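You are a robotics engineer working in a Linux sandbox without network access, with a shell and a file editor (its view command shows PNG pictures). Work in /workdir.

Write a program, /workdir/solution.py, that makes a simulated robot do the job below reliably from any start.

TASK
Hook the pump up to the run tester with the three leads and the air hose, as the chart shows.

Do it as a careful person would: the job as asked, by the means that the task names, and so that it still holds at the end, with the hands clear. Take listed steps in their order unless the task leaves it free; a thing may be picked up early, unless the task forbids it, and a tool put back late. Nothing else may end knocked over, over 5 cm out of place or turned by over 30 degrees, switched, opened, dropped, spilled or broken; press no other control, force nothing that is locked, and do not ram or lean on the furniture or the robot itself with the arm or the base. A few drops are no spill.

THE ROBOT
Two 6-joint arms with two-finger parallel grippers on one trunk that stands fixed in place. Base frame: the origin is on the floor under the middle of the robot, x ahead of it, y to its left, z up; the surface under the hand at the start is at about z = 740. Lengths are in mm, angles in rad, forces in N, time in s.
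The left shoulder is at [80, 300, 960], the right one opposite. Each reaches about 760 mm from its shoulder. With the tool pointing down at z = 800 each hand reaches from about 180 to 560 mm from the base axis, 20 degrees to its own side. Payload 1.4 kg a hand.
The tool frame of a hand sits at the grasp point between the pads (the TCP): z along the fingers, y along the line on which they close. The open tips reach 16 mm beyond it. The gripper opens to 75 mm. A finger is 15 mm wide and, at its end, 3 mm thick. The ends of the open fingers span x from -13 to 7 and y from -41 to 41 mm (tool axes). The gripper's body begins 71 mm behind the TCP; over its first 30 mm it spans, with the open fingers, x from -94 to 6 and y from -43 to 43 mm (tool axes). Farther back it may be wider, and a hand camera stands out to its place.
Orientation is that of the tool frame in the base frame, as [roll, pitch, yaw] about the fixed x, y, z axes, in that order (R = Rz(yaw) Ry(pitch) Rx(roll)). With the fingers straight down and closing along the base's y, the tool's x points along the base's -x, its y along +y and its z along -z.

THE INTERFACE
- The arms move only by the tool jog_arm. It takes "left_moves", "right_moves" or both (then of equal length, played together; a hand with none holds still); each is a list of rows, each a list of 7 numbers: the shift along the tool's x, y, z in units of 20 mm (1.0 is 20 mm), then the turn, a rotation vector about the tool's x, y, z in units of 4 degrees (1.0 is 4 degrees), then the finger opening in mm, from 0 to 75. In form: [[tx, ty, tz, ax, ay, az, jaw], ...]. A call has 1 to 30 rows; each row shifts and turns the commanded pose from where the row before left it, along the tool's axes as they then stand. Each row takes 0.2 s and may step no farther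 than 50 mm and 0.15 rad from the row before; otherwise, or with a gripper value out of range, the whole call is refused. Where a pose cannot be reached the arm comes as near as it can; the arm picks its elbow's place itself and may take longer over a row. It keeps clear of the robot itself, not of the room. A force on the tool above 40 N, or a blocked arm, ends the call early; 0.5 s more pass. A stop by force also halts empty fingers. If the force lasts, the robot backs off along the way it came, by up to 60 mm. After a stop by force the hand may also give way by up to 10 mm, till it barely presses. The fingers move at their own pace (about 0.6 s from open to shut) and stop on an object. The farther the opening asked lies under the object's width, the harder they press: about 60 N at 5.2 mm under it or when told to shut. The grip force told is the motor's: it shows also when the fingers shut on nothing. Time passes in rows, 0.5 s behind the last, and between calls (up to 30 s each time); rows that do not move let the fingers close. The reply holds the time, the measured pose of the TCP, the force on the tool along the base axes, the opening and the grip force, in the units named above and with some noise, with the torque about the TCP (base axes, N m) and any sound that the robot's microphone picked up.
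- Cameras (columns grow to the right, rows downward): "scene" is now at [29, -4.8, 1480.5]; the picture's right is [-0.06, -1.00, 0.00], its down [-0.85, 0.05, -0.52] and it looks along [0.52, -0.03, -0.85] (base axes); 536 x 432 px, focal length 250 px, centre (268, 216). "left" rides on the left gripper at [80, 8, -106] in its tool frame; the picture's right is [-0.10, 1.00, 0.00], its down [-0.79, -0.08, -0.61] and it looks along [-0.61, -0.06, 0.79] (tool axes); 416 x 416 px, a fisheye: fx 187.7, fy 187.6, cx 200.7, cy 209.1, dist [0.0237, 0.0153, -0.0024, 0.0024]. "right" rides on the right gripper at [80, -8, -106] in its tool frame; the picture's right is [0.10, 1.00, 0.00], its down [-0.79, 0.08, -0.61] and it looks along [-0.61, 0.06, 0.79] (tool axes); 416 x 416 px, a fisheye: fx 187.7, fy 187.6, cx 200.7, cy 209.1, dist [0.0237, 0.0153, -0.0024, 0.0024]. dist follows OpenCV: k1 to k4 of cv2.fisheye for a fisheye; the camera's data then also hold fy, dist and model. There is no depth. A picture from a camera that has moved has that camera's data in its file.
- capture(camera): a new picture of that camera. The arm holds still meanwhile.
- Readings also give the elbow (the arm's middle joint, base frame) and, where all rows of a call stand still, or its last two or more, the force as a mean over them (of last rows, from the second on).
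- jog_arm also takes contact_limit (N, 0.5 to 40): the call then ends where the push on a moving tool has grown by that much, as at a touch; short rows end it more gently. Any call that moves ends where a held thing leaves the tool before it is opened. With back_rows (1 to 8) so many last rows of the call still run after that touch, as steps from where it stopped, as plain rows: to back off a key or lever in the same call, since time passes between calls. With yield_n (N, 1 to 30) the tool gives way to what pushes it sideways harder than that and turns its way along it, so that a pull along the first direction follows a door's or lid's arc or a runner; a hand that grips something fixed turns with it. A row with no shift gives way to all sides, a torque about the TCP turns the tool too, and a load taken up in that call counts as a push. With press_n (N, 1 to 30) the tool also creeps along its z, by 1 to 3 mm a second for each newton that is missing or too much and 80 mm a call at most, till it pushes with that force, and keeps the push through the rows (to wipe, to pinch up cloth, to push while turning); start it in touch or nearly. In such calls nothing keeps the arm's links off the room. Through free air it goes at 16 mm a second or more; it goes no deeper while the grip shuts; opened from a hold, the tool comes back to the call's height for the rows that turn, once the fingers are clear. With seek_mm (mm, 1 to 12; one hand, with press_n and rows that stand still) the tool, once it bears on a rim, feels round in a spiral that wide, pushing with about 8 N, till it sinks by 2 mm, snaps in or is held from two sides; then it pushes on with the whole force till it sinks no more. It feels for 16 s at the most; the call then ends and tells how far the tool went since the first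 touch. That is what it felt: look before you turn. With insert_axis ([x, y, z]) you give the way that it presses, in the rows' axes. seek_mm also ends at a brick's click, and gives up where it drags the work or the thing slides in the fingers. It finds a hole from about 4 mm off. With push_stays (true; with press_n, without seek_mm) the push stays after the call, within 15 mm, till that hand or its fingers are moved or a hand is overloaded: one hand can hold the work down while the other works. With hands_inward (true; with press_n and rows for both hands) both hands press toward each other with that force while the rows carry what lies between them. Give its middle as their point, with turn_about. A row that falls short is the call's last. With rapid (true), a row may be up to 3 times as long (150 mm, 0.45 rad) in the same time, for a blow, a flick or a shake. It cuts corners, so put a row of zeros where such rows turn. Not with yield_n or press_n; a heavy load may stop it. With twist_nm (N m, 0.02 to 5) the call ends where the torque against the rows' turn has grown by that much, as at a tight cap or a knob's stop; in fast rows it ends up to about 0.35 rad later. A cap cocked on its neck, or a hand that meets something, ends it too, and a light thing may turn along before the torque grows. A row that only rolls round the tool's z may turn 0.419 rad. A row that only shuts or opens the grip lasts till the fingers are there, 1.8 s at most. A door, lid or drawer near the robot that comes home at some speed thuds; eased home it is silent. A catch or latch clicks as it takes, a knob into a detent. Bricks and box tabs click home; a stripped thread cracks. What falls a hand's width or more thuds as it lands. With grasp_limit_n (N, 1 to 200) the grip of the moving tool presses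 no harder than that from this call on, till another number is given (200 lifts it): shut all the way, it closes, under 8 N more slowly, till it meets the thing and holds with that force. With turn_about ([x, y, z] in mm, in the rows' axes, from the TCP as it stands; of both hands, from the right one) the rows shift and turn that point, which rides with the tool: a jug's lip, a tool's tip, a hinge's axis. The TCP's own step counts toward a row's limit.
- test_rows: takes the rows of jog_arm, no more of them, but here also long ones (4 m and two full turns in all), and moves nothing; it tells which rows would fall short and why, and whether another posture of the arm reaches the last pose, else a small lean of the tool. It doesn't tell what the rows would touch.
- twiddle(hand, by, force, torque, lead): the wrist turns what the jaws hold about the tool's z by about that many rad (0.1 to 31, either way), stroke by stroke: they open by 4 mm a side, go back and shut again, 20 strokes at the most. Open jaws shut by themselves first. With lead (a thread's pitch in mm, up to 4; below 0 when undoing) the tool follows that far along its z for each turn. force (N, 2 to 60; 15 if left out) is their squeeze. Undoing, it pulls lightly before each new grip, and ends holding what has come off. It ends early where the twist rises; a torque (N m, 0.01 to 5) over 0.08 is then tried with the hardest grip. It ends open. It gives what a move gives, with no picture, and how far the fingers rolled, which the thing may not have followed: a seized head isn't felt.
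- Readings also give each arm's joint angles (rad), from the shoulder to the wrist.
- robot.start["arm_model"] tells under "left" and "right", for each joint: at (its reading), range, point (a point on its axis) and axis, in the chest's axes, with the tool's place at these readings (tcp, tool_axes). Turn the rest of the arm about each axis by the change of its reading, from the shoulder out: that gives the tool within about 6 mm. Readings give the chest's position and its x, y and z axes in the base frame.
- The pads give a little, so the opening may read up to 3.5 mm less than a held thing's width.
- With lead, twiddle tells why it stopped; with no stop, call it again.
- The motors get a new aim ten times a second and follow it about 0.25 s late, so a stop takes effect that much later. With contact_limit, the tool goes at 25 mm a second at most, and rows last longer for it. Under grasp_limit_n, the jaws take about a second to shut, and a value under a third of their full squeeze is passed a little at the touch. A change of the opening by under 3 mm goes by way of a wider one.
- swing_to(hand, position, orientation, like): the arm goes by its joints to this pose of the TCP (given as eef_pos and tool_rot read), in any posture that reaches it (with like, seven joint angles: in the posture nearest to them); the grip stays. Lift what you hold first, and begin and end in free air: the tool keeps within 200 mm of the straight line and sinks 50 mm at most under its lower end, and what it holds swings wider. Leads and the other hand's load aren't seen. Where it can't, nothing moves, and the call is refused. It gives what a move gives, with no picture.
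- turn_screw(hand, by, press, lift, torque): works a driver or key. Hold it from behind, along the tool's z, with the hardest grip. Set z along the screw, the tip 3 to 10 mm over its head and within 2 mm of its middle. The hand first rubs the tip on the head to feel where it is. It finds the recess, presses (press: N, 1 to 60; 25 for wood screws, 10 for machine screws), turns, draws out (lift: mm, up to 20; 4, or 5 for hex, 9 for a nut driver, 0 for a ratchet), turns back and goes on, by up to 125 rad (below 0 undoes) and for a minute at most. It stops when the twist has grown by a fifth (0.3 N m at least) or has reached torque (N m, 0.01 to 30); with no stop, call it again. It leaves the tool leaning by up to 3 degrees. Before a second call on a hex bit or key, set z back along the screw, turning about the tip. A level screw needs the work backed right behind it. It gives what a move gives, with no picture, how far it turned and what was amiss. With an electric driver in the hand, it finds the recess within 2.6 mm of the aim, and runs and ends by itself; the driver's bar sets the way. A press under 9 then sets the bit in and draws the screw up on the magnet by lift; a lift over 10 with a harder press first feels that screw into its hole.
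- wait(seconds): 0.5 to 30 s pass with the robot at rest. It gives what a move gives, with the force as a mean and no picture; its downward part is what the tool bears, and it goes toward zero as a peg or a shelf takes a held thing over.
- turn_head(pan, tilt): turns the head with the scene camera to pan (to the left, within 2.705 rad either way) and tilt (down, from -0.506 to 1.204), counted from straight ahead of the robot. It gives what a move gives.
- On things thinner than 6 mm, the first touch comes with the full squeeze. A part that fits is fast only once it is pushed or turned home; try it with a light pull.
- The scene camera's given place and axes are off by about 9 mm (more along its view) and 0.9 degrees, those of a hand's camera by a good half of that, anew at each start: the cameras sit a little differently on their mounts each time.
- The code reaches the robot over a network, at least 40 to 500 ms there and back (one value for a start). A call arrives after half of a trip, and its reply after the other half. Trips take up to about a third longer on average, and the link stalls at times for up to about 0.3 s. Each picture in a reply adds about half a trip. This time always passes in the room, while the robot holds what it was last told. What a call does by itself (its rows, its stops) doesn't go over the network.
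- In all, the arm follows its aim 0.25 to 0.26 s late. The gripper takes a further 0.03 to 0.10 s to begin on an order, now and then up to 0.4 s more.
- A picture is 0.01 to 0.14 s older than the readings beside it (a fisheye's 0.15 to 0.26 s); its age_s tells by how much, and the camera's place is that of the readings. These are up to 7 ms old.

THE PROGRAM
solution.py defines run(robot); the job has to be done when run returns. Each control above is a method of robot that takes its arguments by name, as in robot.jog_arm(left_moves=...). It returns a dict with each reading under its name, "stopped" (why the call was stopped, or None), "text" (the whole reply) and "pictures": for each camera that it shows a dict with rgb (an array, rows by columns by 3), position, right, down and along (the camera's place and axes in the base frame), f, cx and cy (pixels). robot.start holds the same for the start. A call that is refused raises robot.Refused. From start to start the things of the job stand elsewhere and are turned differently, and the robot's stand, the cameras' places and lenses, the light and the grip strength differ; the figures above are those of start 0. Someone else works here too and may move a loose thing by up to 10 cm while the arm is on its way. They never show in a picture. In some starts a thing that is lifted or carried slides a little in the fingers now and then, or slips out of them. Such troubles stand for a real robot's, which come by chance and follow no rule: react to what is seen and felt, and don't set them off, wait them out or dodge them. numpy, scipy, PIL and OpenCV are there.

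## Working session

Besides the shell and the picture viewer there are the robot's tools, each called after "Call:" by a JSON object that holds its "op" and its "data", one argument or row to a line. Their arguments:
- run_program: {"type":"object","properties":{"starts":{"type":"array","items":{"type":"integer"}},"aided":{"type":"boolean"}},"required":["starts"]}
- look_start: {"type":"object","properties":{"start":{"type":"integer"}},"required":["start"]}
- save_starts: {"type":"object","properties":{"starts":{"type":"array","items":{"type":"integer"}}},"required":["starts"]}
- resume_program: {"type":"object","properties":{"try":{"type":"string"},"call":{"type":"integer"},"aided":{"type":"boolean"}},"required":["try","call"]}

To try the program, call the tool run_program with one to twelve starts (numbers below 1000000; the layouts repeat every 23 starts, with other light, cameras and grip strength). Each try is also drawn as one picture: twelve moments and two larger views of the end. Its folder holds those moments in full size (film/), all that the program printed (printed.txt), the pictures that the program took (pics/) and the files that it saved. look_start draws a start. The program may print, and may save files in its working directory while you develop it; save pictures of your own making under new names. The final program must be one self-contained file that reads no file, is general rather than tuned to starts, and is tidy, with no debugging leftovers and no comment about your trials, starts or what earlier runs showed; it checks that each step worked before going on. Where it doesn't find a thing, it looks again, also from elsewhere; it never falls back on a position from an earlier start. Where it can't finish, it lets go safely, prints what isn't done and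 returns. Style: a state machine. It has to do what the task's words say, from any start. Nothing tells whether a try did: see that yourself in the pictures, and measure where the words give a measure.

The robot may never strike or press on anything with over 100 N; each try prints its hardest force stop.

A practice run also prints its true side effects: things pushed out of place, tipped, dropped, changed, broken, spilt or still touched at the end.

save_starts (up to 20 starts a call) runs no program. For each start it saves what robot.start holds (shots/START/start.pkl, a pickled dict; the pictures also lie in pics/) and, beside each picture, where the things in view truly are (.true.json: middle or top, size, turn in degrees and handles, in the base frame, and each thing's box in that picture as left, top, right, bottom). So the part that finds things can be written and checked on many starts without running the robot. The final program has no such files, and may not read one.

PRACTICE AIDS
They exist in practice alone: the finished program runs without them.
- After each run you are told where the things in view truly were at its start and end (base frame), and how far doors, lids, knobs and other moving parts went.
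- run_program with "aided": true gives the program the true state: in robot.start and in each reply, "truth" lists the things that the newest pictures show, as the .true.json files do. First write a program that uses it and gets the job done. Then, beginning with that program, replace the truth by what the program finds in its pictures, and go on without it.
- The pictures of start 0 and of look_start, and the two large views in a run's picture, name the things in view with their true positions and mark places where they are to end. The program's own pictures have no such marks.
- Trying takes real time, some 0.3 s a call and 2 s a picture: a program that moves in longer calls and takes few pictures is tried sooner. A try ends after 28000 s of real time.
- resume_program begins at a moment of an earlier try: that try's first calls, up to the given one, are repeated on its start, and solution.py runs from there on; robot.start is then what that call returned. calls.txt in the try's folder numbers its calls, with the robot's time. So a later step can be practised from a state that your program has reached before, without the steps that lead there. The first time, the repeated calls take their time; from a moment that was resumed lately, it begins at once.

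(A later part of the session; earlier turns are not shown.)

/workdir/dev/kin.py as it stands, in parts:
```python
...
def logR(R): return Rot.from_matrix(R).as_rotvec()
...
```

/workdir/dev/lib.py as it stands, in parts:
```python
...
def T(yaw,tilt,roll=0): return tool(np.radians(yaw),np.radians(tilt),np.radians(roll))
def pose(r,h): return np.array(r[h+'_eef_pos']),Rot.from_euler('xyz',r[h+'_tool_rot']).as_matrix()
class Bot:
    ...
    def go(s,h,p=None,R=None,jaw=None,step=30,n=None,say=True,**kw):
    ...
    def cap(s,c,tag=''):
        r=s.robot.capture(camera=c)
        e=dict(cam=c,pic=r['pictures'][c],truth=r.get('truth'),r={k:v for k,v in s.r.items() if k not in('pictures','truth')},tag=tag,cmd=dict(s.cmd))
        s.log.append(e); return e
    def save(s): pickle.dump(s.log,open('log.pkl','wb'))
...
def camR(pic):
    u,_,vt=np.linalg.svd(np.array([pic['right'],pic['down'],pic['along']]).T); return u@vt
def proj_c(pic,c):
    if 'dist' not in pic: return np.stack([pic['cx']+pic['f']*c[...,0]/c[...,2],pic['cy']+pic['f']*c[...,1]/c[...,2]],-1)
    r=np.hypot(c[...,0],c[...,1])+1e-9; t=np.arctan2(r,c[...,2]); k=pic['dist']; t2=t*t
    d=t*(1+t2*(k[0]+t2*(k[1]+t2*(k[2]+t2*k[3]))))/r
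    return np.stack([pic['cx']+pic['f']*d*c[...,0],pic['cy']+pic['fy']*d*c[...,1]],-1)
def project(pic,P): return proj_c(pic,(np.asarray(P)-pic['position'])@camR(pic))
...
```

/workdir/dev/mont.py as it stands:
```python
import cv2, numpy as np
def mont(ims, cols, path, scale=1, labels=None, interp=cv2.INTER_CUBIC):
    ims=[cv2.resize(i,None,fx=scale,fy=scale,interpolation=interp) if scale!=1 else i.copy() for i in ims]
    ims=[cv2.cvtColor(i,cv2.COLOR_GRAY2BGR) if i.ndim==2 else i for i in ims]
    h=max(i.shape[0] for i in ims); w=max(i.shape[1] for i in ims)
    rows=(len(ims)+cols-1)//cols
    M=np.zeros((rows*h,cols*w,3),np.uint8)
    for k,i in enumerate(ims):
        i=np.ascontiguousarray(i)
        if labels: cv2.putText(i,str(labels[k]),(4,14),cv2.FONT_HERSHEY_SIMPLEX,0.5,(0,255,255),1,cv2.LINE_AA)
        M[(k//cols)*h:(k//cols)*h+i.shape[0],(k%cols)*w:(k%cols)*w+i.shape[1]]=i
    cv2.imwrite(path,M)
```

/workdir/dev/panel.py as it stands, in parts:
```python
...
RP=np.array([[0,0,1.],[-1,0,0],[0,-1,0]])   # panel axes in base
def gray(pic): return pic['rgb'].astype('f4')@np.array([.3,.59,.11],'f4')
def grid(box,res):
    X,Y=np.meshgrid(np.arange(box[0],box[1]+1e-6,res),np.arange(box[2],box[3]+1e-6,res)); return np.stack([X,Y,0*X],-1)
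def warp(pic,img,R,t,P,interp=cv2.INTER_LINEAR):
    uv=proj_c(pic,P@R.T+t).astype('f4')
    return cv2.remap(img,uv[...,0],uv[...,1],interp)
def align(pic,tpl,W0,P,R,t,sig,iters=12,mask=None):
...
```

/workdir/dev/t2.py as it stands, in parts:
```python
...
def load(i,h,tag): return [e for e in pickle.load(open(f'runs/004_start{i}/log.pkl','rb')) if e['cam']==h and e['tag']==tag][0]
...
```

View /workdir/v/a.png

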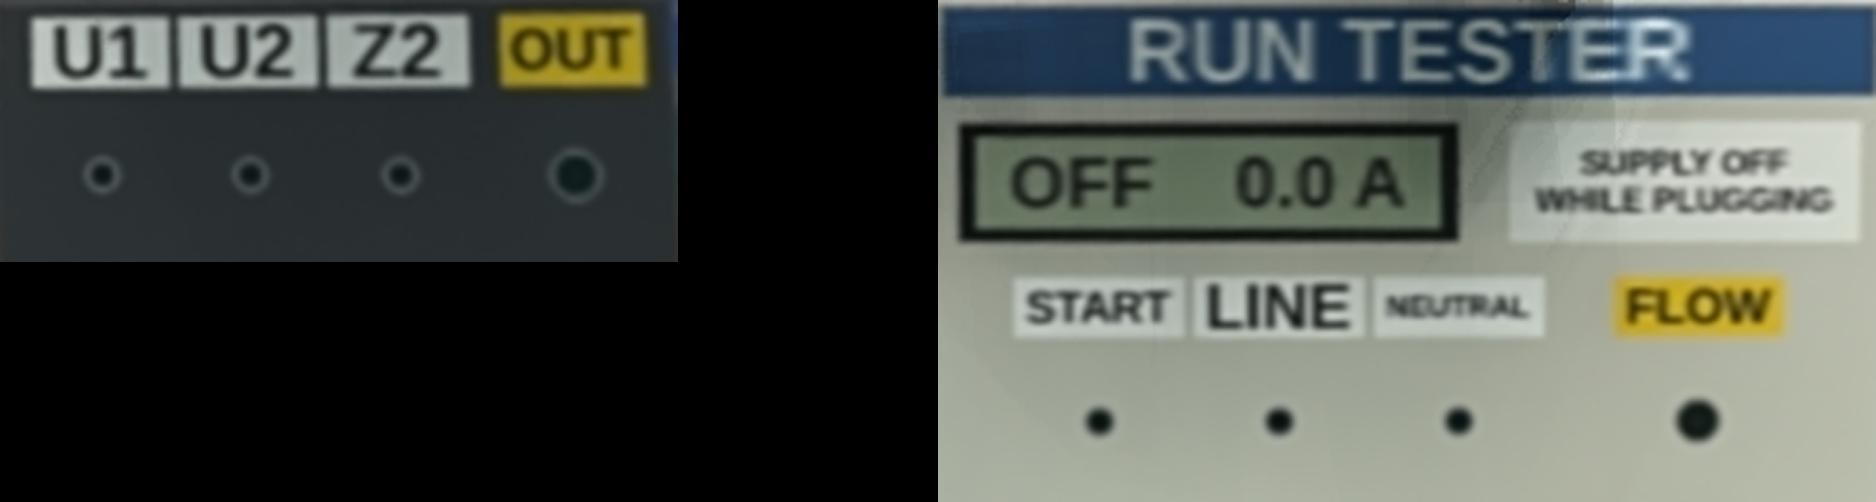

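```bash
cd /workdir; cat > dev/t4.py <<'E'
import sys,glob,pickle; sys.path.insert(0,'dev')
from panel import *
np.set_printoptions(suppress=True,linewidth=200)
res=pickle.load(open('dev/tpl1.pkl','rb'))
PUMP={1:(587,272),2:(587,122),3:(587,122),4:(537,122),5:(587,222),6:(537,172),7:(587,222),8:(537,172),9:(537,222),10:(587,172),11:(587,222),12:(587,222)}
for n,h in (('pump','left'),('tester','right')):
    print(n)
    A=[];B=[]
    for i in range(1,13):
        s=f'{i:2d} '
        E=[e for e in res[n]['E'] if e['i']==i and e['ncc']>.88 and abs(e['r'][h+'_force'][2])<5 and not e['r']['stopped']]
        O=np.array([*PUMP[i],0])
        Cs=[];Ps=[]
        for e in E:
            pic=e['pic']; Rt=RP@e['R'].T; C=RP@(-e['R'].T@e['t'])   # true cam axes, cam position relative to hole 0
            dR=np.degrees(logR(Rt@camR(pic).T))
            p,Rm=pose(e['r'],h)
            tcp_c=camR(pic).T@(p-pic['position'])
            s+=f"| {e['tag'][0]} {dR.round(1)} {(p-(C+Rt@tcp_c)-O).round(0)} "
            Cs.append(C+Rt@tcp_c);Ps.append(p)
        if len(E)>2: A.append(np.array(Cs)-np.mean(Cs,0)); B.append(np.array(Ps)-np.mean(Ps,0))
        print(s)
    A=np.vstack(A);B=np.vstack(B); print('scale',(A*B).sum()/(A*A).sum(),(A*B).sum(0)/(A*A).sum(0))
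E
python3 dev/t4.py
```

```text
pump
 1 | f [-4.6 -1.5 -1.7] [-52.  40. 782.] | n [-4.1 -0.7 -1.2] [-54.  43. 783.] | r [-3.8 -3.5  0.2] [-50.  49. 794.] 
 2 | f [ 0.4  0.4 -4.1] [-43.  44. 794.] | n [ 0.9  1.6 -3.6] [-44.  47. 795.] | l [ 0.5  0.4 -3.1] [-45.  45. 796.] | r [-0.1 -1.1 -4.5] [-41.  47. 795.] 
 3 | f [ 1.   0.1 -3.6] [-43.  39. 785.] | n [ 1.7  0.5 -3.3] [-45.  42. 788.] | l [ 1.6 -0.  -3.4] [-52.  42. 790.] | r [ 1.2 -2.3 -3.9] [-44.  45. 792.] 
 4 | f [-2.5  0.  -1.1] [-52.  49. 791.] | n [-1.9  1.4 -0.6] [-54.  51. 794.] 
 5 | f [-3.6  2.9 -3.3] [-33.  41. 803.] | n [-3.   4.5 -2.6] [-35.  44. 803.] | l [-3.7  3.9 -1.9] [-39.  43. 799.] 
 6 | f [ 3.6  2.5 -6.9] [-45.  39. 799.] | n [ 3.9  4.7 -7. ] [-47.  42. 800.] 
 7 | f [ 1.1  0.4 -3.9] [-47.  45. 792.] | n [ 1.6  2.  -3.4] [-49.  49. 792.] | l [ 1.5  1.6 -3.7] [-53.  48. 795.] | r [ 1.2 -1.4 -4.2] [-45.  52. 796.] 
 8 | f [-4.9 -0.5 -2.2] [-43.  50. 784.] | l [-3.6 -0.1 -0.9] [-51.  50. 789.] | r [-3.8 -1.9 -0.4] [-43.  56. 791.] 
 9 | f [ 0.2 -4.1 -3.7] [-35.  47. 779.] | n [ 1.  -2.3 -3.1] [-38.  52. 780.] | l [ 1.1 -2.2 -3.3] [-47.  49. 783.] | r [ 0.7 -4.8 -4.1] [-40.  56. 783.] 
10 | f [ 3.4  4.  -3.9] [-48.  36. 797.] | n [ 3.8  5.1 -3.9] [-49.  38. 799.] | l [ 2.9  4.1 -4. ] [-53.  39. 798.] | r [ 3.2  2.1 -4.3] [-48.  39. 797.] 
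11 | n [-0.  -0.9 -1.4] [-51.  58. 794.] | l [ 0.5 -0.4 -1.4] [-57.  57. 796.] | r [ 0.5 -3.3 -1.5] [-49.  63. 800.] 
12 | f [-3.4  3.6 -0.2] [-43.  48. 808.] | n [-3.1  5.1 -0.4] [-44.  51. 808.] 
scale 0.9370230950948153 [0.86917935 0.95135795 0.93412225]
tester
 1 | f [-0.6 -0.2  0.7] [ -64. -239.  812.] | n [-0.6  0.1  0.8] [ -65. -239.  811.] | l [0.1 0.4 1.3] [ -64. -238.  810.] | r [-0.3  0.9 -0.1] [ -66. -236.  811.] 
 2 | f [ 0.7 -1.1 -1.4] [ -60. -243.  807.] | n [ 0.6 -1.  -1.4] [ -61. -244.  807.] | l [ 0.3 -0.5 -1.4] [ -61. -244.  807.] 
 3 | f [-4.3  0.7  2.9] [ -57. -240.  810.] | n [-4.3  0.9  2.9] [ -58. -240.  810.] | l [-3.   1.4  4.5] [ -58. -241.  808.] 
 4 | f [ 0.2 -2.1 -0.3] [ -48. -240.  805.] 
 5 | f [ 0.9 -3.9  1.4] [ -42. -242.  802.] | n [ 0.8 -4.1  1.4] [ -44. -241.  802.] | l [ 1.1 -3.3  1.6] [ -46. -241.  799.] | r [ 1.3 -3.3  0.8] [ -48. -241.  802.] 
 6 | f [-1.3 -2.  -0.7] [ -55. -239.  800.] | n [-1.3 -1.7 -0.7] [ -56. -239.  800.] 
 7 | f [-1.6 -1.6  0.8] [ -59. -245.  805.] | n [-1.6 -1.4  0.7] [ -61. -245.  804.] | l [-1.2 -1.4  1.2] [ -62. -246.  805.] | r [-1.1 -1.5  1.1] [ -63. -243.  807.] 
 8 | f [-1.7 -0.4 -0.8] [ -64. -237.  809.] | n [-1.7 -0.3 -0.9] [ -64. -238.  809.] | l [-1.4  0.6 -0. ] [ -64. -238.  808.] 
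 9 | f [ 3.7 -1.7 -0.2] [ -54. -242.  799.] | n [ 3.1 -2.  -0.4] [ -54. -241.  801.] | l [ 2.8 -1.5 -1.1] [ -56. -241.  800.] 
10 | f [ 1.7 -0.2 -0.4] [ -61. -244.  806.] | n [ 1.5 -0.1 -0.7] [ -61. -244.  806.] 
11 | f [ 2.2 -1.  -1.5] [ -47. -242.  800.] | n [ 2.1 -2.6 -1.2] [ -49. -243.  799.] | l [ 1.9 -1.9 -1.4] [ -54. -243.  797.] | r [ 1.4 -2.5 -2.6] [ -57. -239.  799.] 
12 | f [-0.1 -0.1 -1.9] [ -59. -234.  815.] | n [-0.   0.3 -2. ] [ -60. -235.  815.] | l [-0.2  0.9 -1.5] [ -58. -235.  813.] 
scale 1.0011708845163434 [0.9305285  1.01853952 1.00611136]
```

```bash
cd /workdir; cat > solution.py <<'E'
import sys; sys.path.insert(0,'/workdir/dev')
from lib import *
def run(robot):
    sys.stdout=open('out.txt','w')
    b=Bot(robot)
    b.go('left',[380,110,950],T(0,0)); b.go('left',[380,80,900],T(0,0),jaw=13)
    b.go('right',[380,-150,1000],T(90,30)); b.go('right',[380,-20,990],T(90,50)); b.cap('right','side')
    b.go('right',[400,-10,960],T(90,50)); b.cap('right','side')
    b.go('left',jaw=75); b.go('left',[380,120,900]); b.cap('right','side')
    b.go('left',[380,80,900],T(0,40),jaw=13); b.cap('right','side')
    b.go('left',[380,160,900],T(-90,0),jaw=13); b.cap('right','front')
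    b.go('left',[398,300,900],T(0,0),jaw=75)
    b.go('right',[380,-150,1000],T(90,30)); b.go('right',[400,-200,900],T(0,0))
    b.go('left',[440,0,800],T(0,20))
    for j in (75,50,30,16,13,0): b.go('left',jaw=j,n=4); b.cap('left',f'jaw{j}')
    for tilt in (0,20,30,35,40,45,50):
        b.go('left',[440,0,785],T(0,tilt),jaw=20)
        b.go('left',[440,0,735],step=5,contact_limit=8); print('TILT',tilt)
        b.go('left',[440,0,800])
    b.go('left',[398,300,900],T(0,0),jaw=75)
    for tilt in (30,35,40,45,50,55):
        b.go('right',[450,-205,795],T(0,tilt),jaw=13)
        b.go('right',[550,-205,795],step=5,contact_limit=8); print('TILT',tilt); b.cap('right',f'touch{tilt}')
        b.go('right',[450,-205,795])
    b.go('right',[400,-300,900],T(0,0))
    for tilt in (20,30,35,40,45):
        b.go('left',[450,90,782],T(0,tilt),jaw=13)
        b.go('left',[560,90,782],step=5,contact_limit=8); print('TILT',tilt); b.cap('left',f'touch{tilt}')
        b.go('left',[450,90,782])
    b.save(); sys.stdout.close(); sys.stdout=sys.__stdout__
E
```

```text
(no output)
```

Call:
{"op": "run_program", "data": {
  "starts": [0],
  "aided": true
}}

```text
start 0: the program ran to its end; ended at 134 s after 97 calls; force stops 0; side effects: none; picture: runs/005_start0/film.png
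truly, at the start (base frame, mm): red test lead middle [414.0, 245.0, 743.0]; red plug middle [347.0, 119.0, 746.0], turned -19.0 degrees; red plug middle [388.0, 105.0, 746.0], turned -19.0 degrees; blue test lead middle [329.0, -387.0, 743.0]; blue plug middle [328.0, -244.0, 746.0], turned -8.0 degrees; blue plug middle [372.0, -251.0, 746.0], turned -10.0 degrees; purple test lead middle [516.0, 383.0, 743.0]; purple plug middle [567.0, 249.0, 746.0], turned 30.0 degrees; purple plug middle [605.0, 270.0, 746.0], turned 30.0 degrees; yellow air hose middle [362.0, -301.0, 745.0]; hose plug middle [352.0, -159.0, 747.0], turned -3.0 degrees; hose plug middle [396.0, -162.0, 747.0], turned -3.0 degrees; finished twin pump middle [587.0, 72.0, 859.0], turned -90.0 degrees; hook-up chart middle [791.0, -92.0, 948.0], turned -88.0 degrees
truly, at the end (base frame, mm): red test lead middle [414.0, 245.0, 743.0]; red plug middle [347.0, 119.0, 746.0], turned -19.0 degrees; red plug middle [388.0, 105.0, 746.0], turned -19.0 degrees; blue test lead middle [329.0, -387.0, 743.0]; blue plug middle [328.0, -244.0, 746.0], turned -8.0 degrees; blue plug middle [372.0, -251.0, 746.0], turned -10.0 degrees; purple test lead middle [516.0, 383.0, 743.0]; purple plug middle [567.0, 249.0, 746.0], turned 30.0 degrees; purple plug middle [605.0, 270.0, 746.0], turned 30.0 degrees; yellow air hose middle [362.0, -301.0, 745.0]; hose plug middle [352.0, -159.0, 747.0], turned -3.0 degrees; hose plug middle [396.0, -162.0, 747.0], turned -3.0 degrees; finished twin pump middle [587.0, 72.0, 859.0], turned -90.0 degrees; hook-up chart middle [791.0, -92.0, 948.0], turned -88.0 degrees
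```

```bash
cd /workdir; d=$(ls -d runs/*_start0 | tail -1); grep -B1 TILT $d/out.txt | grep -v '^--' | sed 's/(the readings.*measured one//' | paste - - | cut -c1-260; python3 -c "
import sys,glob,pickle; sys.path.insert(0,'dev')
from mont import *
L=pickle.load(open('$d/log.pkl','rb'))
f=lambda e: np.clip((e['pic']['rgb'][::-1,::-1,::-1]/255.)**0.6*255,0,255).astype('u1')
mont([f(e) for e in L if e['tag'] in('side','front')]+[f(L[9])],3,'v/a.png',1.6)
"
```

```text
left t 42.5 p [ 4.397e+02 -5.000e-01  7.870e+02] err [-0.3 -0.5 52. ] [ 0.21 -0.63 -0.09] stopped in row 5 (left hand): the force on the tool changed by as much as was asked; the commanded pose now lies on the row's line, as far along as the tool got F [-2.7, 
left t 47.2 p [439.9   1.1 761.4] err [-0.1  1.1 26.4] [-0.2   0.81  0.14] stopped in row 11 (left hand): the force on the tool changed by as much as was asked; the commanded pose now lies on the row's line, as far along as the tool got F [0.0, 0.2, 0.8] jaw 2
left t 51.8 p [440.5  -1.4 761.6] err [ 0.5 -1.4 26.6] [-0.18 -0.08  0.16] stopped in row 10 (left hand): the force on the tool changed by as much as was asked; the commanded pose now lies on the row's line, as far along as the tool got F [0.6, -0.6, 1.7] jaw 
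left t 56.2 p [ 4.393e+02 -4.000e-01  7.620e+02] err [-0.7 -0.4 27. ] [ 0.22 -0.01 -0.34] stopped in row 9 (left hand): the force on the tool changed by as much as was asked; the commanded pose now lies on the row's line, as far along as the tool got F [1.4, -
left t 60.4 p [4.406e+02 2.000e-01 7.619e+02] err [ 0.6  0.2 26.9] [-0.07  0.01  0.26] stopped in row 9 (left hand): the force on the tool changed by as much as was asked; the commanded pose now lies on the row's line, as far along as the tool got F [0.2, 0.1,
left t 64.7 p [441.2  -1.  762.4] err [ 1.2 -1.  27.4] [-0.35 -0.49 -0.03] stopped in row 9 (left hand): the force on the tool changed by as much as was asked; the commanded pose now lies on the row's line, as far along as the tool got F [1.8, -1.8, 0.0] jaw 2
left t 68.9 p [439.3   0.8 761.8] err [-0.7  0.8 26.8] [ 0.13 -0.02  0.25] stopped in row 9 (left hand): the force on the tool changed by as much as was asked; the commanded pose now lies on the row's line, as far along as the tool got F [-0.7, -0.7, 1.0] jaw 
right t 76.5 p [ 468.7 -201.6  797. ] err [-81.3   3.4   2. ] [0.18 0.21 0.42] stopped in row 7 (right hand): the force on the tool changed by as much as was asked; the commanded pose now lies on the row's line, as far along as the tool got F [0.5, 0.0, -0.1] 
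right t 80.6 p [ 478.1 -204.9  795.7] err [-71.9   0.1   0.7] [ 0.17 -0.58  0.21] stopped in row 8 (right hand): the force on the tool changed by as much as was asked; the commanded pose now lies on the row's line, as far along as the tool got F [-0.2, 0.1, 1.
right t 85.1 p [ 485.6 -205.3  795.5] err [-64.4  -0.3   0.5] [ 0.02 -0.22 -0.19] stopped in row 10 (right hand): the force on the tool changed by as much as was asked; the commanded pose now lies on the row's line, as far along as the tool got F [-0.6, -1.0, 
right t 90.0 p [ 493.  -204.4  795.4] err [-57.    0.6   0.4] [ 0.15  0.42 -0.18] stopped in row 11 (right hand): the force on the tool changed by as much as was asked; the commanded pose now lies on the row's line, as far along as the tool got F [0.0, 0.6, 0.
right t 95.2 p [ 502.2 -205.7  796. ] err [-47.8  -0.7   1. ] [-0.06 -0.19  0.19] stopped in row 13 (right hand): the force on the tool changed by as much as was asked; the commanded pose now lies on the row's line, as far along as the tool got F [-0.3, -0.2, 
right t 100.8 p [ 510.  -204.6  794. ] err [-40.    0.4  -1. ] [-0.18 -0.12 -0.06] stopped in row 15 (right hand): the force on the tool changed by as much as was asked; the commanded pose now lies on the row's line, as far along as the tool got F [-0.1, 0.2, 
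left t 110.1 p [484.5  92.9 782.2] err [-75.5   2.9   0.2] [ 0.96  1.31 -0.85] stopped in row 11 (left hand): the force on the tool changed by as much as was asked; the commanded pose now lies on the row's line, as far along as the tool got F [2.1, -3.1, 0.7] 
left t 115.6 p [499.9  88.7 782.1] err [-60.1  -1.3   0.1] [ 0.03 -0.6   0.11] stopped in row 13 (left hand): the force on the tool changed by as much as was asked; the commanded pose now lies on the row's line, as far along as the tool got F [-0.9, -0.8, 1.2]
left t 121.0 p [503.6  90.3 780.8] err [-56.4   0.3  -1.2] [-0.22 -0.01  0.05] stopped in row 14 (left hand): the force on the tool changed by as much as was asked; the commanded pose now lies on the row's line, as far along as the tool got F [0.4, -0.5, 0.3] 
left t 126.6 p [509.6  89.6 782.9] err [-50.4  -0.4   0.9] [-0.03 -0.11 -0.11] stopped in row 15 (left hand): the force on the tool changed by as much as was asked; the commanded pose now lies on the row's line, as far along as the tool got F [-0.5, -0.7, -0.2
left t 132.3 p [513.7  89.7 782.8] err [-46.3  -0.3   0.8] [ 0.06 -0.09  0.03] stopped in row 16 (left hand): the force on the tool changed by as much as was asked; the commanded pose now lies on the row's line, as far along as the tool got F [0.0, -0.5, 0.0] 
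```

View /workdir/v/a.png

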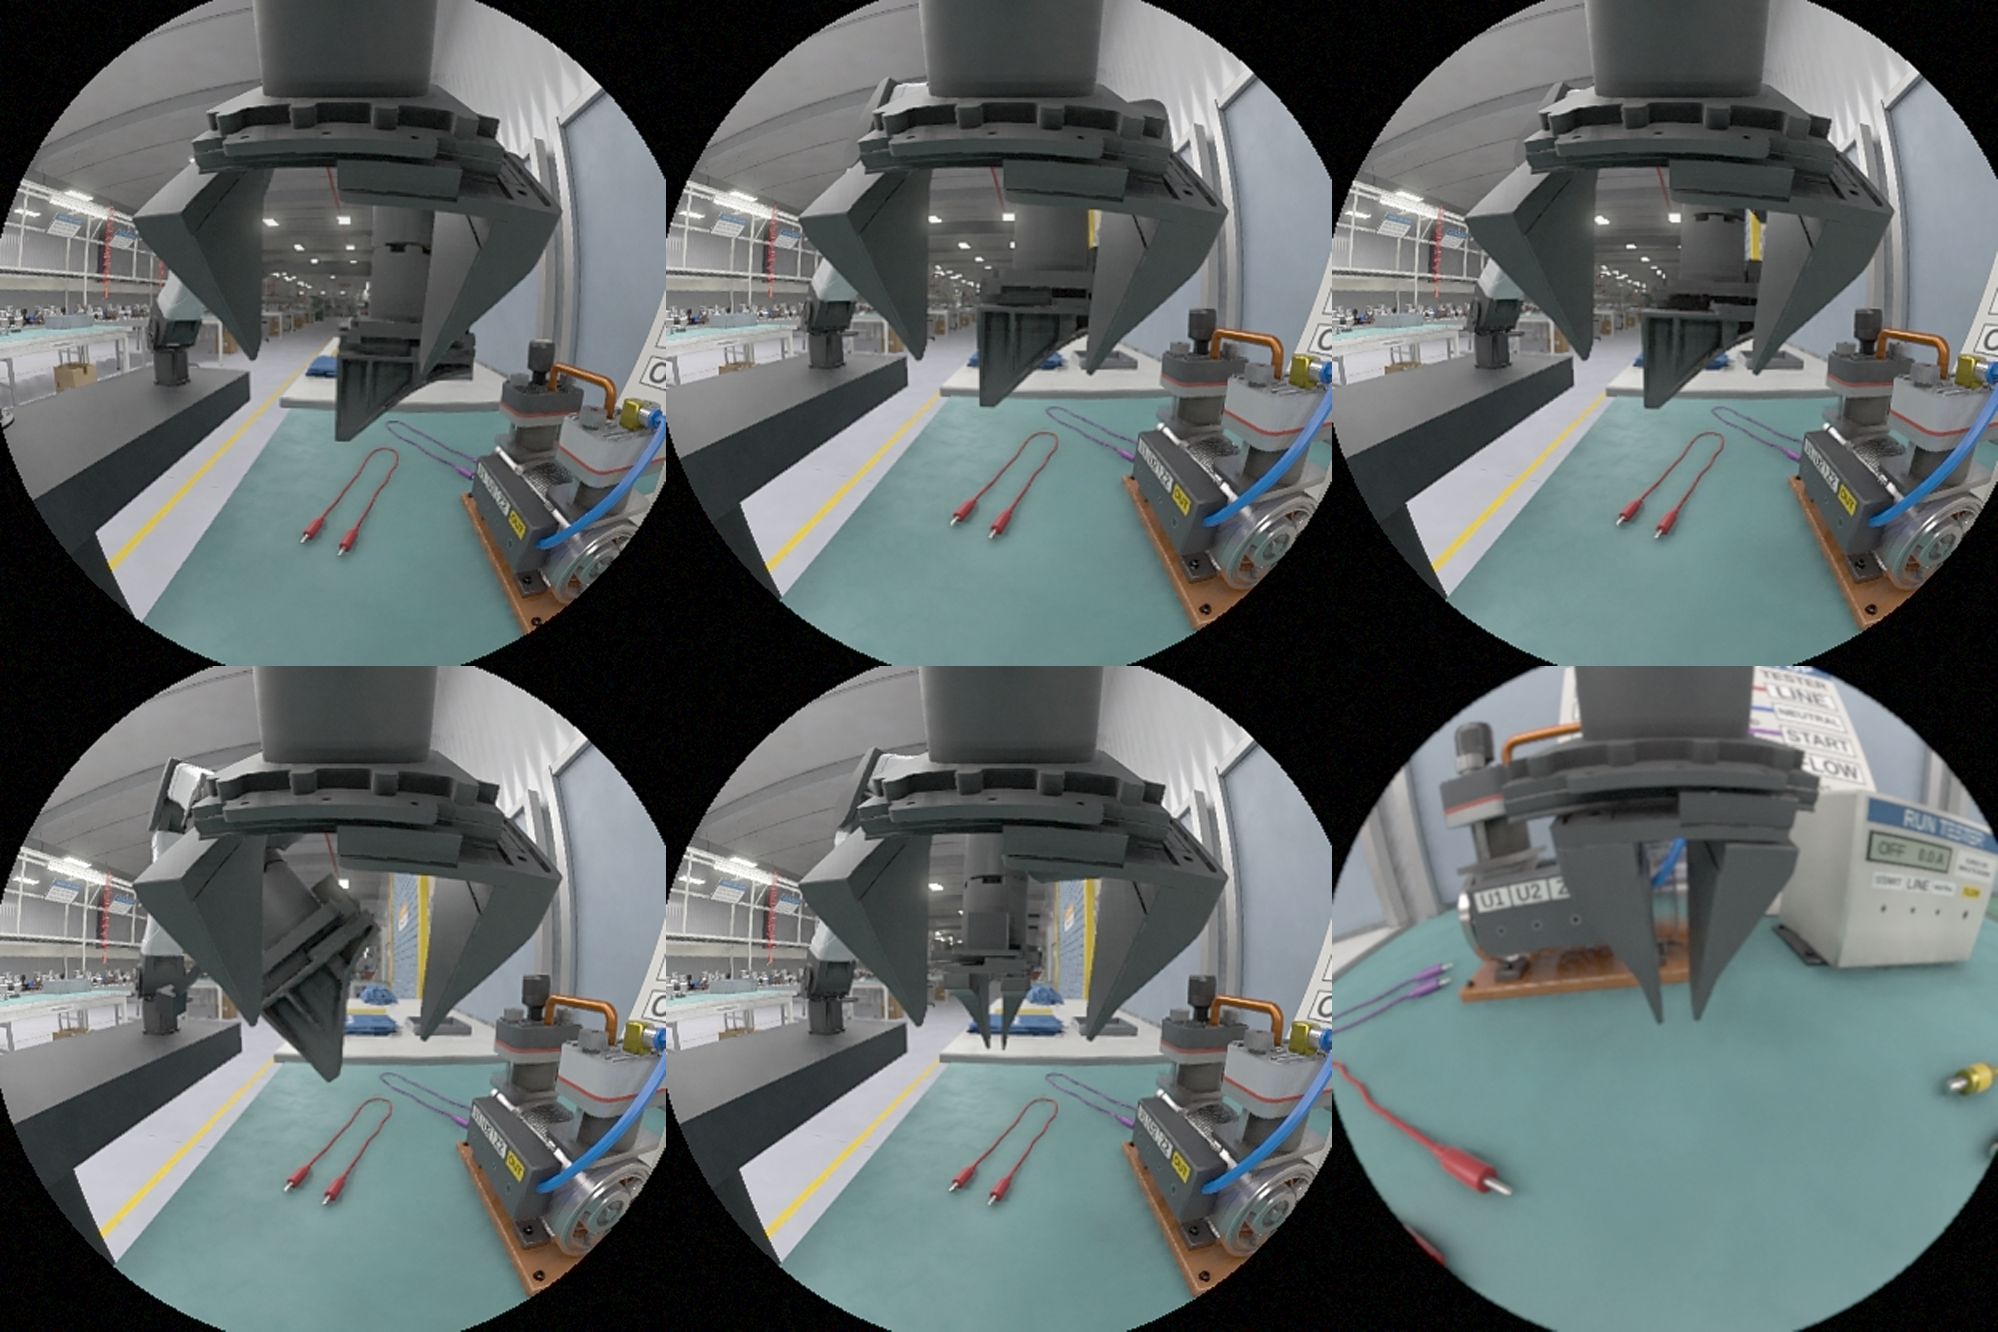

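```bash
cd /workdir; cat > dev/t5.py <<'E'
import sys,glob,pickle,warnings; sys.path.insert(0,'dev'); warnings.simplefilter('ignore')
from mont import *
from panel import *
np.set_printoptions(suppress=True,linewidth=200)
res=pickle.load(open('dev/tpl1.pkl','rb'))
# metric refinement: per-picture homography, then bundle adjustment of the template's own distortion
out={}
for n,h in (('pump','left'),('tester','right')):
    box=res[n]['box']; P=grid(box,.5); tpl=(res[n]['col']@[.3,.59,.11]).astype('f4')
    E=[e for e in res[n]['E'] if e['ncc']>.945 and e['vis']>.5]
    gx=np.linspace(box[0]+8,box[1]-8,4); gy=np.linspace(box[2]+4,0,3)
    Q=np.array([(x,y) for x in gx for y in gy]); obs=[]
    for e in E:
        pic=e['pic']; I=warp(pic,gray(pic),e['R'],e['t'],P,cv2.INTER_CUBIC)
        a=np.polyfit(tpl.ravel(),I.ravel(),1); d=cv2.GaussianBlur(np.abs((I-a[1])/a[0]-tpl),(0,0),5)
        m=(d<2.5*np.median(d)).astype('u1')
        if m.mean()<.85: continue
        try: cc,H=cv2.findTransformECC(tpl,I,np.eye(3,dtype='f4'),cv2.MOTION_HOMOGRAPHY,(3,60,1e-6),m,1)
        except cv2.error: continue
        q=cv2.perspectiveTransform(((Q-[box[0],box[2]])*2)[None],H.astype(float))[0]/2+[box[0],box[2]]
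        obs.append((e,proj_c(pic,np.c_[q,0*q[:,0]]@e['R'].T+e['t'])))
    def Hm(x): return np.array([[1,x[0],0],[0,1+x[1],0],[x[2]/1000,x[3]/1000,1]])
    def f(x):
        q=cv2.perspectiveTransform(Q[None],Hm(x))[0]; q=np.c_[q,0*q[:,0]]
        return np.concatenate([(proj_c(e['pic'],q@(e['R']@rv(x[4+6*i:7+6*i]/100)).T+e['t']+x[7+6*i:10+6*i])-uv).ravel() for i,(e,uv) in enumerate(obs)])
    x0=np.zeros(4+6*len(obs)); s=least_squares(f,x0,loss='soft_l1',f_scale=.15)
    print(n,len(obs),s.x[:4].round(4),np.median(np.abs(s.fun)).round(3))
    holes=np.array([[0,0],[30,0],[60,0],[95.4,0]] if n=='pump' else [[0,0],[36,0],[72,0],[119.6,0]],float)
    for k in range(4):
        c=(holes[k]-[box[0],box[2]])*2
        for _ in range(3):
            sub=cv2.getRectSubPix(tpl,(29,29),tuple(c)); w=np.abs(sub-np.median(sub)); w=np.maximum(w-.25*w.max(),0)
            yy,xx=np.mgrid[-14:15,-14:15]; c=c+[(w*xx).sum()/w.sum(),(w*yy).sum()/w.sum()]
        holes[k]=c/2+[box[0],box[2]]
    print(cv2.perspectiveTransform(holes[None],Hm(s.x))[0].round(2).tolist())
    A=[];B=[]
    for i in range(1,13):
        Cs=[];Ps=[]
        for k,(e,uv) in enumerate(obs):
            if e['i']!=i or abs(e['r'][h+'_force'][2])>5 or e['r']['stopped']: continue
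            R=e['R']@rv(s.x[4+6*k:7+6*k]/100); t=e['t']+s.x[7+6*k:10+6*k]
            Cs.append(RP@(-R.T@t)); Ps.append(e['pic']['position'])
        for a in range(len(Cs)):
            for c in range(a): A.append(np.linalg.norm(Cs[a]-Cs[c])); B.append(np.linalg.norm(Ps[a]-Ps[c]))
    A=np.array(A);B=np.array(B); print('scale',(A*B).sum()/(A*A).sum(),len(A))
    out[n]=(Hm(s.x),cv2.perspectiveTransform(holes[None],Hm(s.x))[0])
pickle.dump(out,open('dev/tplH.pkl','wb'))
L=pickle.load(open('runs/003_start0/log.pkl','rb'))
ims=[]
for r in L:
    for c,pic in r.get('pictures',{}).items():
        if c=='scene': continue
        for t in r['truth']:
            if 'plug' in t['name'] and np.linalg.norm(np.array(t['centre'])-pic['position'])<150 and (np.array(t['centre'])-pic['position'])@pic['along']>40:
                a=np.radians(t['yaw']); u=np.array([-np.sin(a),np.cos(a),0]); v=np.array([np.cos(a),np.sin(a),0])
                U,V=np.meshgrid(np.arange(-50,50,.25),np.arange(-25,25,.25)); uv=project(pic,np.array(t['centre'])+U[...,None]*u+V[...,None]*v).astype('f4')
                ims.append(cv2.remap(pic['rgb'],uv[...,0],uv[...,1],cv2.INTER_CUBIC)[...,::-1])
mont(ims,4,'v/a.png')
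E
time python3 dev/t5.py
```

```text
pump 13 [-0.0107  0.0064  0.2293  0.1563] 0.041
[[0.26, -0.25], [29.64, -0.18], [59.09, -0.07], [92.97, -0.21]]
scale 1.0126366214126505 4
tester 23 [-0.0046  0.0066  0.0134 -0.1154] 0.017
[[0.11, 0.1], [36.02, 0.04], [71.86, -0.03], [119.51, -0.11]]
scale 0.9948740484832898 8
real	0m14.902s
user	0m15.925s
sys	0m0.693s
```

View /workdir/v/a.png

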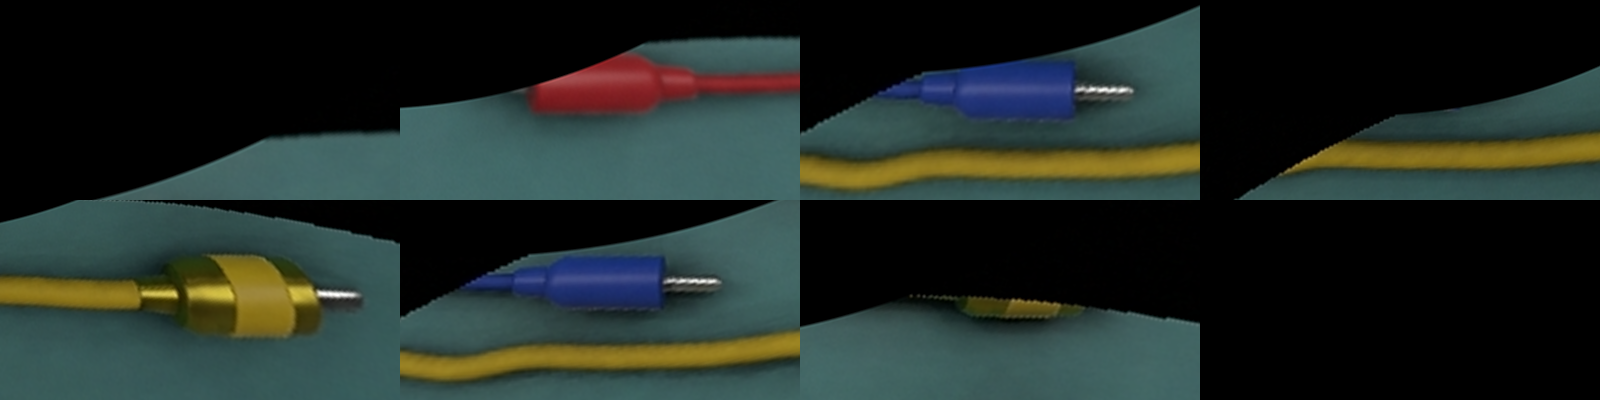

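```bash
cd /workdir; cat > dev/t6.py <<'E'
import sys,glob,pickle,warnings; sys.path.insert(0,'dev'); warnings.simplefilter('ignore')
from mont import *
from panel import *
np.set_printoptions(suppress=True,linewidth=200)
L=pickle.load(open('runs/005_start0/log.pkl','rb'))
ims=[]
for e in [e for e in L if e['tag'] in('jaw75','jaw30','jaw0')]+[e for e in L if e['tag'] in('touch30','touch55') and e['cam']=='right']+[L[0]]:
    pic=e['pic']; h=e['cam']; p,R=pose(e['r'],h); j=e['r'][h+'_opening']
    Rc=R.T@camR(pic); tc=R.T@(pic['position']-p)
    print(h,j,tc.round(1),Rc.T.round(3).tolist())
    s=3; im=cv2.resize(np.clip((pic['rgb'][...,::-1]/255.)**0.6*255,0,255).astype('u1'),None,fx=s,fy=s,interpolation=cv2.INTER_CUBIC)
    for sg in (1,-1):
        for q in ([6,0,16],[-5,0,16],[6,3,16],[6,0,0],[6,0,-55],[6,30,-55],[-60,0,-45]):
            uv=proj_c(pic,(np.array([q[0],sg*(j/2+q[1]),q[2]])-tc)@Rc)*s+1
            cv2.circle(im,tuple(uv.astype(int)),2,(0,0,255),-1)
    ims.append(im[450:1000,250:950] if j<50 else cv2.resize(im[400:1050,150:1100],(700,479)))
mont(ims,3,'v/a.png',.9)
E
time python3 dev/t6.py
```

```text
left 74.5 [  78.6    7.5 -106.2] [[-0.098, 0.995, 0.0], [-0.786, -0.077, -0.613], [-0.61, -0.06, 0.79]]
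left 29.4 [  78.7    7.5 -106. ] [[-0.098, 0.995, 0.001], [-0.787, -0.077, -0.612], [-0.61, -0.06, 0.79]]
left 0.2 [  78.6    7.6 -106.3] [[-0.098, 0.995, 0.001], [-0.787, -0.077, -0.612], [-0.608, -0.061, 0.791]]
right 12.6 [  78.8   -6.8 -106.1] [[0.097, 0.995, 0.001], [-0.787, 0.077, -0.612], [-0.609, 0.059, 0.791]]
right 12.6 [  79.2   -7.4 -105.7] [[0.097, 0.995, 0.0], [-0.788, 0.077, -0.611], [-0.608, 0.06, 0.791]]
right 74.9 [  78.9   -8.8 -106. ] [[0.098, 0.995, -0.0], [-0.787, 0.077, -0.612], [-0.609, 0.06, 0.791]]
real	0m1.066s
user	0m1.072s
sys	0m0.194s
```

View /workdir/v/a.png

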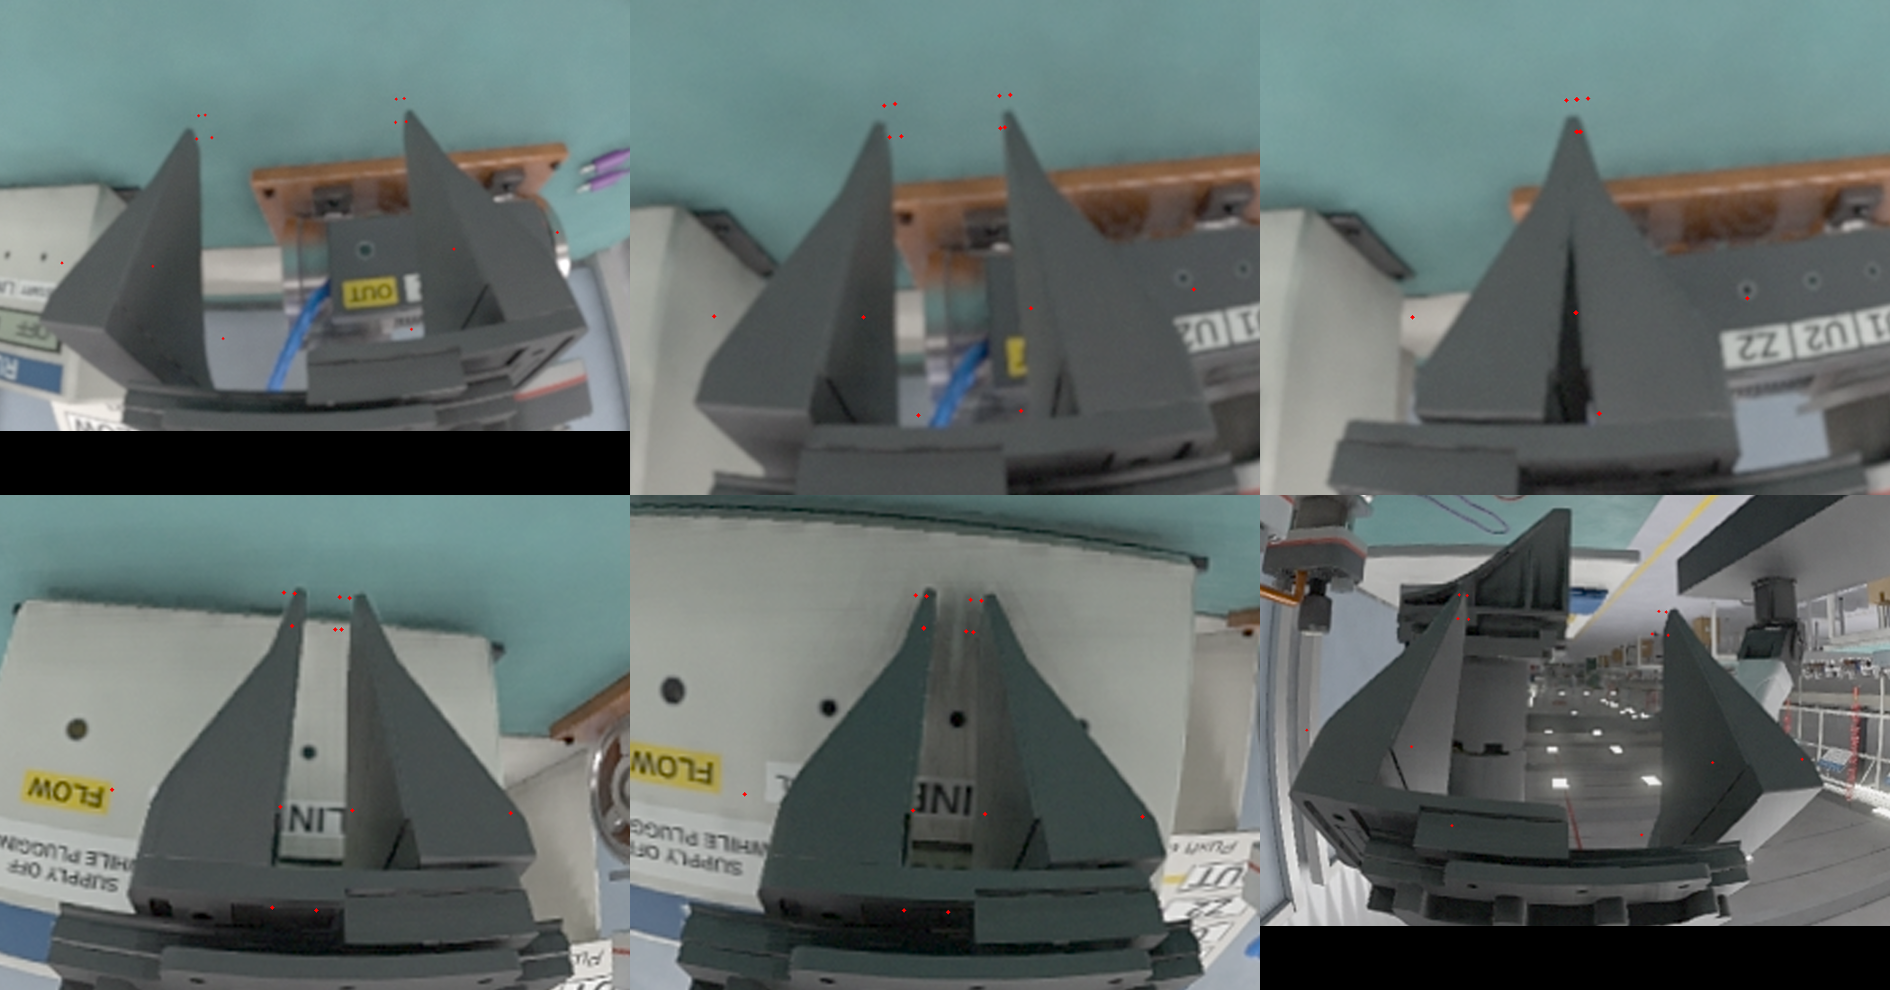

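```bash
cd /workdir; cat > dev/t7.py <<'E'
import sys,glob,pickle,warnings; sys.path.insert(0,'dev'); warnings.simplefilter('ignore')
from mont import *
from panel import *
np.set_printoptions(suppress=True,linewidth=200)
res=pickle.load(open('dev/tpl1.pkl','rb')); HH=pickle.load(open('dev/tplH.pkl','rb'))
L=pickle.load(open('runs/005_start0/log.pkl','rb'))
ims=[]
for e in [e for e in L if e['tag'].startswith('touch')]:
    pic=e['pic']; h=e['cam']; p,Rm=pose(e['r'],h); n='pump' if h=='left' else 'tester'
    box=res[n]['box']; P=grid(box,.5); tpl=(res[n]['col']@[.3,.59,.11]).astype('f4')
    q=cv2.perspectiveTransform(P[...,:2].reshape(1,-1,2),np.linalg.inv(HH[n][0])).reshape(*P.shape[:2],2)
    q=((q-[box[0],box[2]])*2).astype('f4'); tpl=cv2.remap(tpl,q[...,0],q[...,1],cv2.INTER_CUBIC,borderMode=cv2.BORDER_REPLICATE)
    m=np.ones((416,416),'u1'); cx=205 if h=='right' else 195
    cv2.fillPoly(m,[np.array([(cx-20,180),(cx+20,180),(cx+80,265),(cx+90,295),(cx+110,300),(cx+110,416),(cx-110,416),(cx-110,300),(cx-85,295),(cx-75,265)])],0); m=m.astype('f4')
    best=(0,)
    for dz in (-10,0,10):
      for dy in (-8,0,8):
        R0=camR(pic).T@RP; t0=camR(pic).T@(np.array([527,-168+dy,812+dz] if h=='right' else [542,118+dy,792+dz])-pic['position'])
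        try: R,t,ncc,vis=align(pic,tpl[::2,::2],np.ones_like(tpl[::2,::2]),P[::2,::2],R0,t0,(3,1.5,0),mask=m,iters=6)
        except Exception: continue
        if ncc>best[0] and vis>.15: best=(ncc,R,t,vis)
    ncc,R,t,vis=best
    Rt=RP@R.T; C=RP@(-R.T@t); tcp=C+Rt@camR(pic).T@(p-pic['position']); Rtool=Rt@camR(pic).T@Rm
    print(h,e['tag'],round(ncc,2),round(vis,2),'tcp rel hole0',tcp.round(1),'tilt',np.degrees(np.arctan2(Rtool[0,2],-Rtool[2,2])).round(1),'read',p)
E
time python3 dev/t7.py
cat > solution.py <<'E'
import sys; sys.path.insert(0,'/workdir/dev')
from lib import *
def run(robot):
    sys.stdout=open('out.txt','w')
    b=Bot(robot)
    b.go('left',[480,0,850],T(0,20))
    b.go('left',[480,-30,850],T(0,20))
    for tilt in (45,50,53,56,60,65):
        b.go('left',[490,-30,800],T(0,tilt),jaw=20); b.go('left',[490,-30,790])
        b.go('left',[490,-30,735],step=5,contact_limit=6); print('TILT',tilt); b.cap('left',f'table{tilt}')
        b.go('left',[490,-30,800])
    b.save(); sys.stdout.close(); sys.stdout=sys.__stdout__
E
```

```text
right touch30 0.98 0.29 tcp rel hole0 [-52.1 -39.3 -14.9] tilt 26.9 read [ 468.7 -201.6  797. ]
right touch35 0.97 0.29 tcp rel hole0 [-41.7 -42.3 -17. ] tilt 33.0 read [ 478.1 -204.9  795.7]
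right touch40 0.97 0.31 tcp rel hole0 [-33.7 -42.1 -17. ] tilt 37.4 read [ 485.6 -205.3  795.5]
right touch45 0.96 0.33 tcp rel hole0 [-25.9 -41.5 -17.3] tilt 41.5 read [ 493.  -204.4  795.4]
right touch50 0.94 0.35 tcp rel hole0 [-15.4 -42.5 -16.9] tilt 47.2 read [ 502.2 -205.7  796. ]
right touch55 0.93 0.36 tcp rel hole0 [ -7.  -41.2 -18.9] tilt 52.1 read [ 510.  -204.6  794. ]Traceback (most recent call last):
  File "/workdir/dev/t7.py", line 22, in <module>
    ncc,R,t,vis=best
    ^^^^^^^^^^^
ValueError: not enough values to unpack (expected 4, got 1)

real	0m16.257s
user	0m30.083s
sys	0m0.572s
```

Call:
{"op": "run_program", "data": {
  "starts": [0]
}}

```text
start 0: the program ran to its end; ended at 34 s after 32 calls; force stops 0; side effects: none; picture: runs/006_start0/film.png
truly, at the start (base frame, mm): red test lead middle [414.0, 245.0, 743.0]; red plug middle [347.0, 119.0, 746.0], turned -19.0 degrees; red plug middle [388.0, 105.0, 746.0], turned -19.0 degrees; blue test lead middle [329.0, -387.0, 743.0]; blue plug middle [328.0, -244.0, 746.0], turned -8.0 degrees; blue plug middle [372.0, -251.0, 746.0], turned -10.0 degrees; purple test lead middle [516.0, 383.0, 743.0]; purple plug middle [567.0, 249.0, 746.0], turned 30.0 degrees; purple plug middle [605.0, 270.0, 746.0], turned 30.0 degrees; yellow air hose middle [362.0, -301.0, 745.0]; hose plug middle [352.0, -159.0, 747.0], turned -3.0 degrees; hose plug middle [396.0, -162.0, 747.0], turned -3.0 degrees; finished twin pump middle [587.0, 72.0, 859.0], turned -90.0 degrees; hook-up chart middle [791.0, -92.0, 948.0], turned -88.0 degrees
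truly, at the end (base frame, mm): red test lead middle [414.0, 245.0, 743.0]; red plug middle [347.0, 119.0, 746.0], turned -19.0 degrees; red plug middle [388.0, 105.0, 746.0], turned -19.0 degrees; blue test lead middle [329.0, -387.0, 743.0]; blue plug middle [328.0, -244.0, 746.0], turned -8.0 degrees; blue plug middle [372.0, -251.0, 746.0], turned -10.0 degrees; purple test lead middle [516.0, 383.0, 743.0]; purple plug middle [567.0, 249.0, 746.0], turned 30.0 degrees; yellow air hose middle [362.0, -301.0, 745.0]; hose plug middle [352.0, -159.0, 747.0], turned -3.0 degrees; hose plug middle [396.0, -162.0, 747.0], turned -3.0 degrees; finished twin pump middle [587.0, 72.0, 859.0], turned -90.0 degrees; hook-up chart middle [791.0, -92.0, 948.0], turned -88.0 degrees
```

```bash
cd /workdir; d=$(ls -d runs/*_start0 | tail -1); grep -B1 TILT $d/out.txt | grep -v '^--' | sed 's/stopped.*tool got/STOP/' | paste - - | cut -c1-260; python3 -c "
import sys,glob,pickle; sys.path.insert(0,'dev')
from mont import *
L=pickle.load(open('$d/log.pkl','rb'))
f=lambda e: np.clip((e['pic']['rgb'][::-1,::-1,::-1]/255.)**0.7*255,0,255).astype('u1')
mont([f(e) for e in L],3,'v/a.png',1,[e['tag'] for e in L])
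"
```

```text
left t 8.8 p [491.4 -31.  762.9] err [ 1.4 -1.  27.9] [-0.43 -0.27  0.  ] STOP F [1.8, -2.6, 0.4] jaw 19.9 0.1 []	TILT 45
left t 14.2 p [490.1 -29.7 762.3] err [ 0.1  0.3 27.3] [ 0.13 -0.19  0.25] STOP F [1.1, -0.8, 1.0] jaw 19.9 0.2 []	TILT 50
left t 19.4 p [489.6 -29.3 762.3] err [-0.4  0.7 27.3] [ 0.16  0.4  -0.17] STOP F [-1.0, 0.3, 0.1] jaw 19.9 0.1 []	TILT 53
left t 24.7 p [489.2 -30.9 761.9] err [-0.8 -0.9 26.9] [ 0.05 -0.09 -0.13] STOP F [-0.9, 1.2, -0.3] jaw 19.9 0.0 []	TILT 56
left t 29.4 p [490.1 -28.3 770.2] err [ 0.1  1.7 35.2] [-0.13  0.3  -0.02] STOP F [-0.4, 0.2, 0.0] jaw 19.9 0.0 []	TILT 60
left t 33.3 p [490.  -31.2 785.5] err [ 0.  -1.2 50.5] [-0.09 -0.2  -0.28] STOP F [-0.8, 0.1, 0.9] jaw 19.9 0.1 []	TILT 65
```

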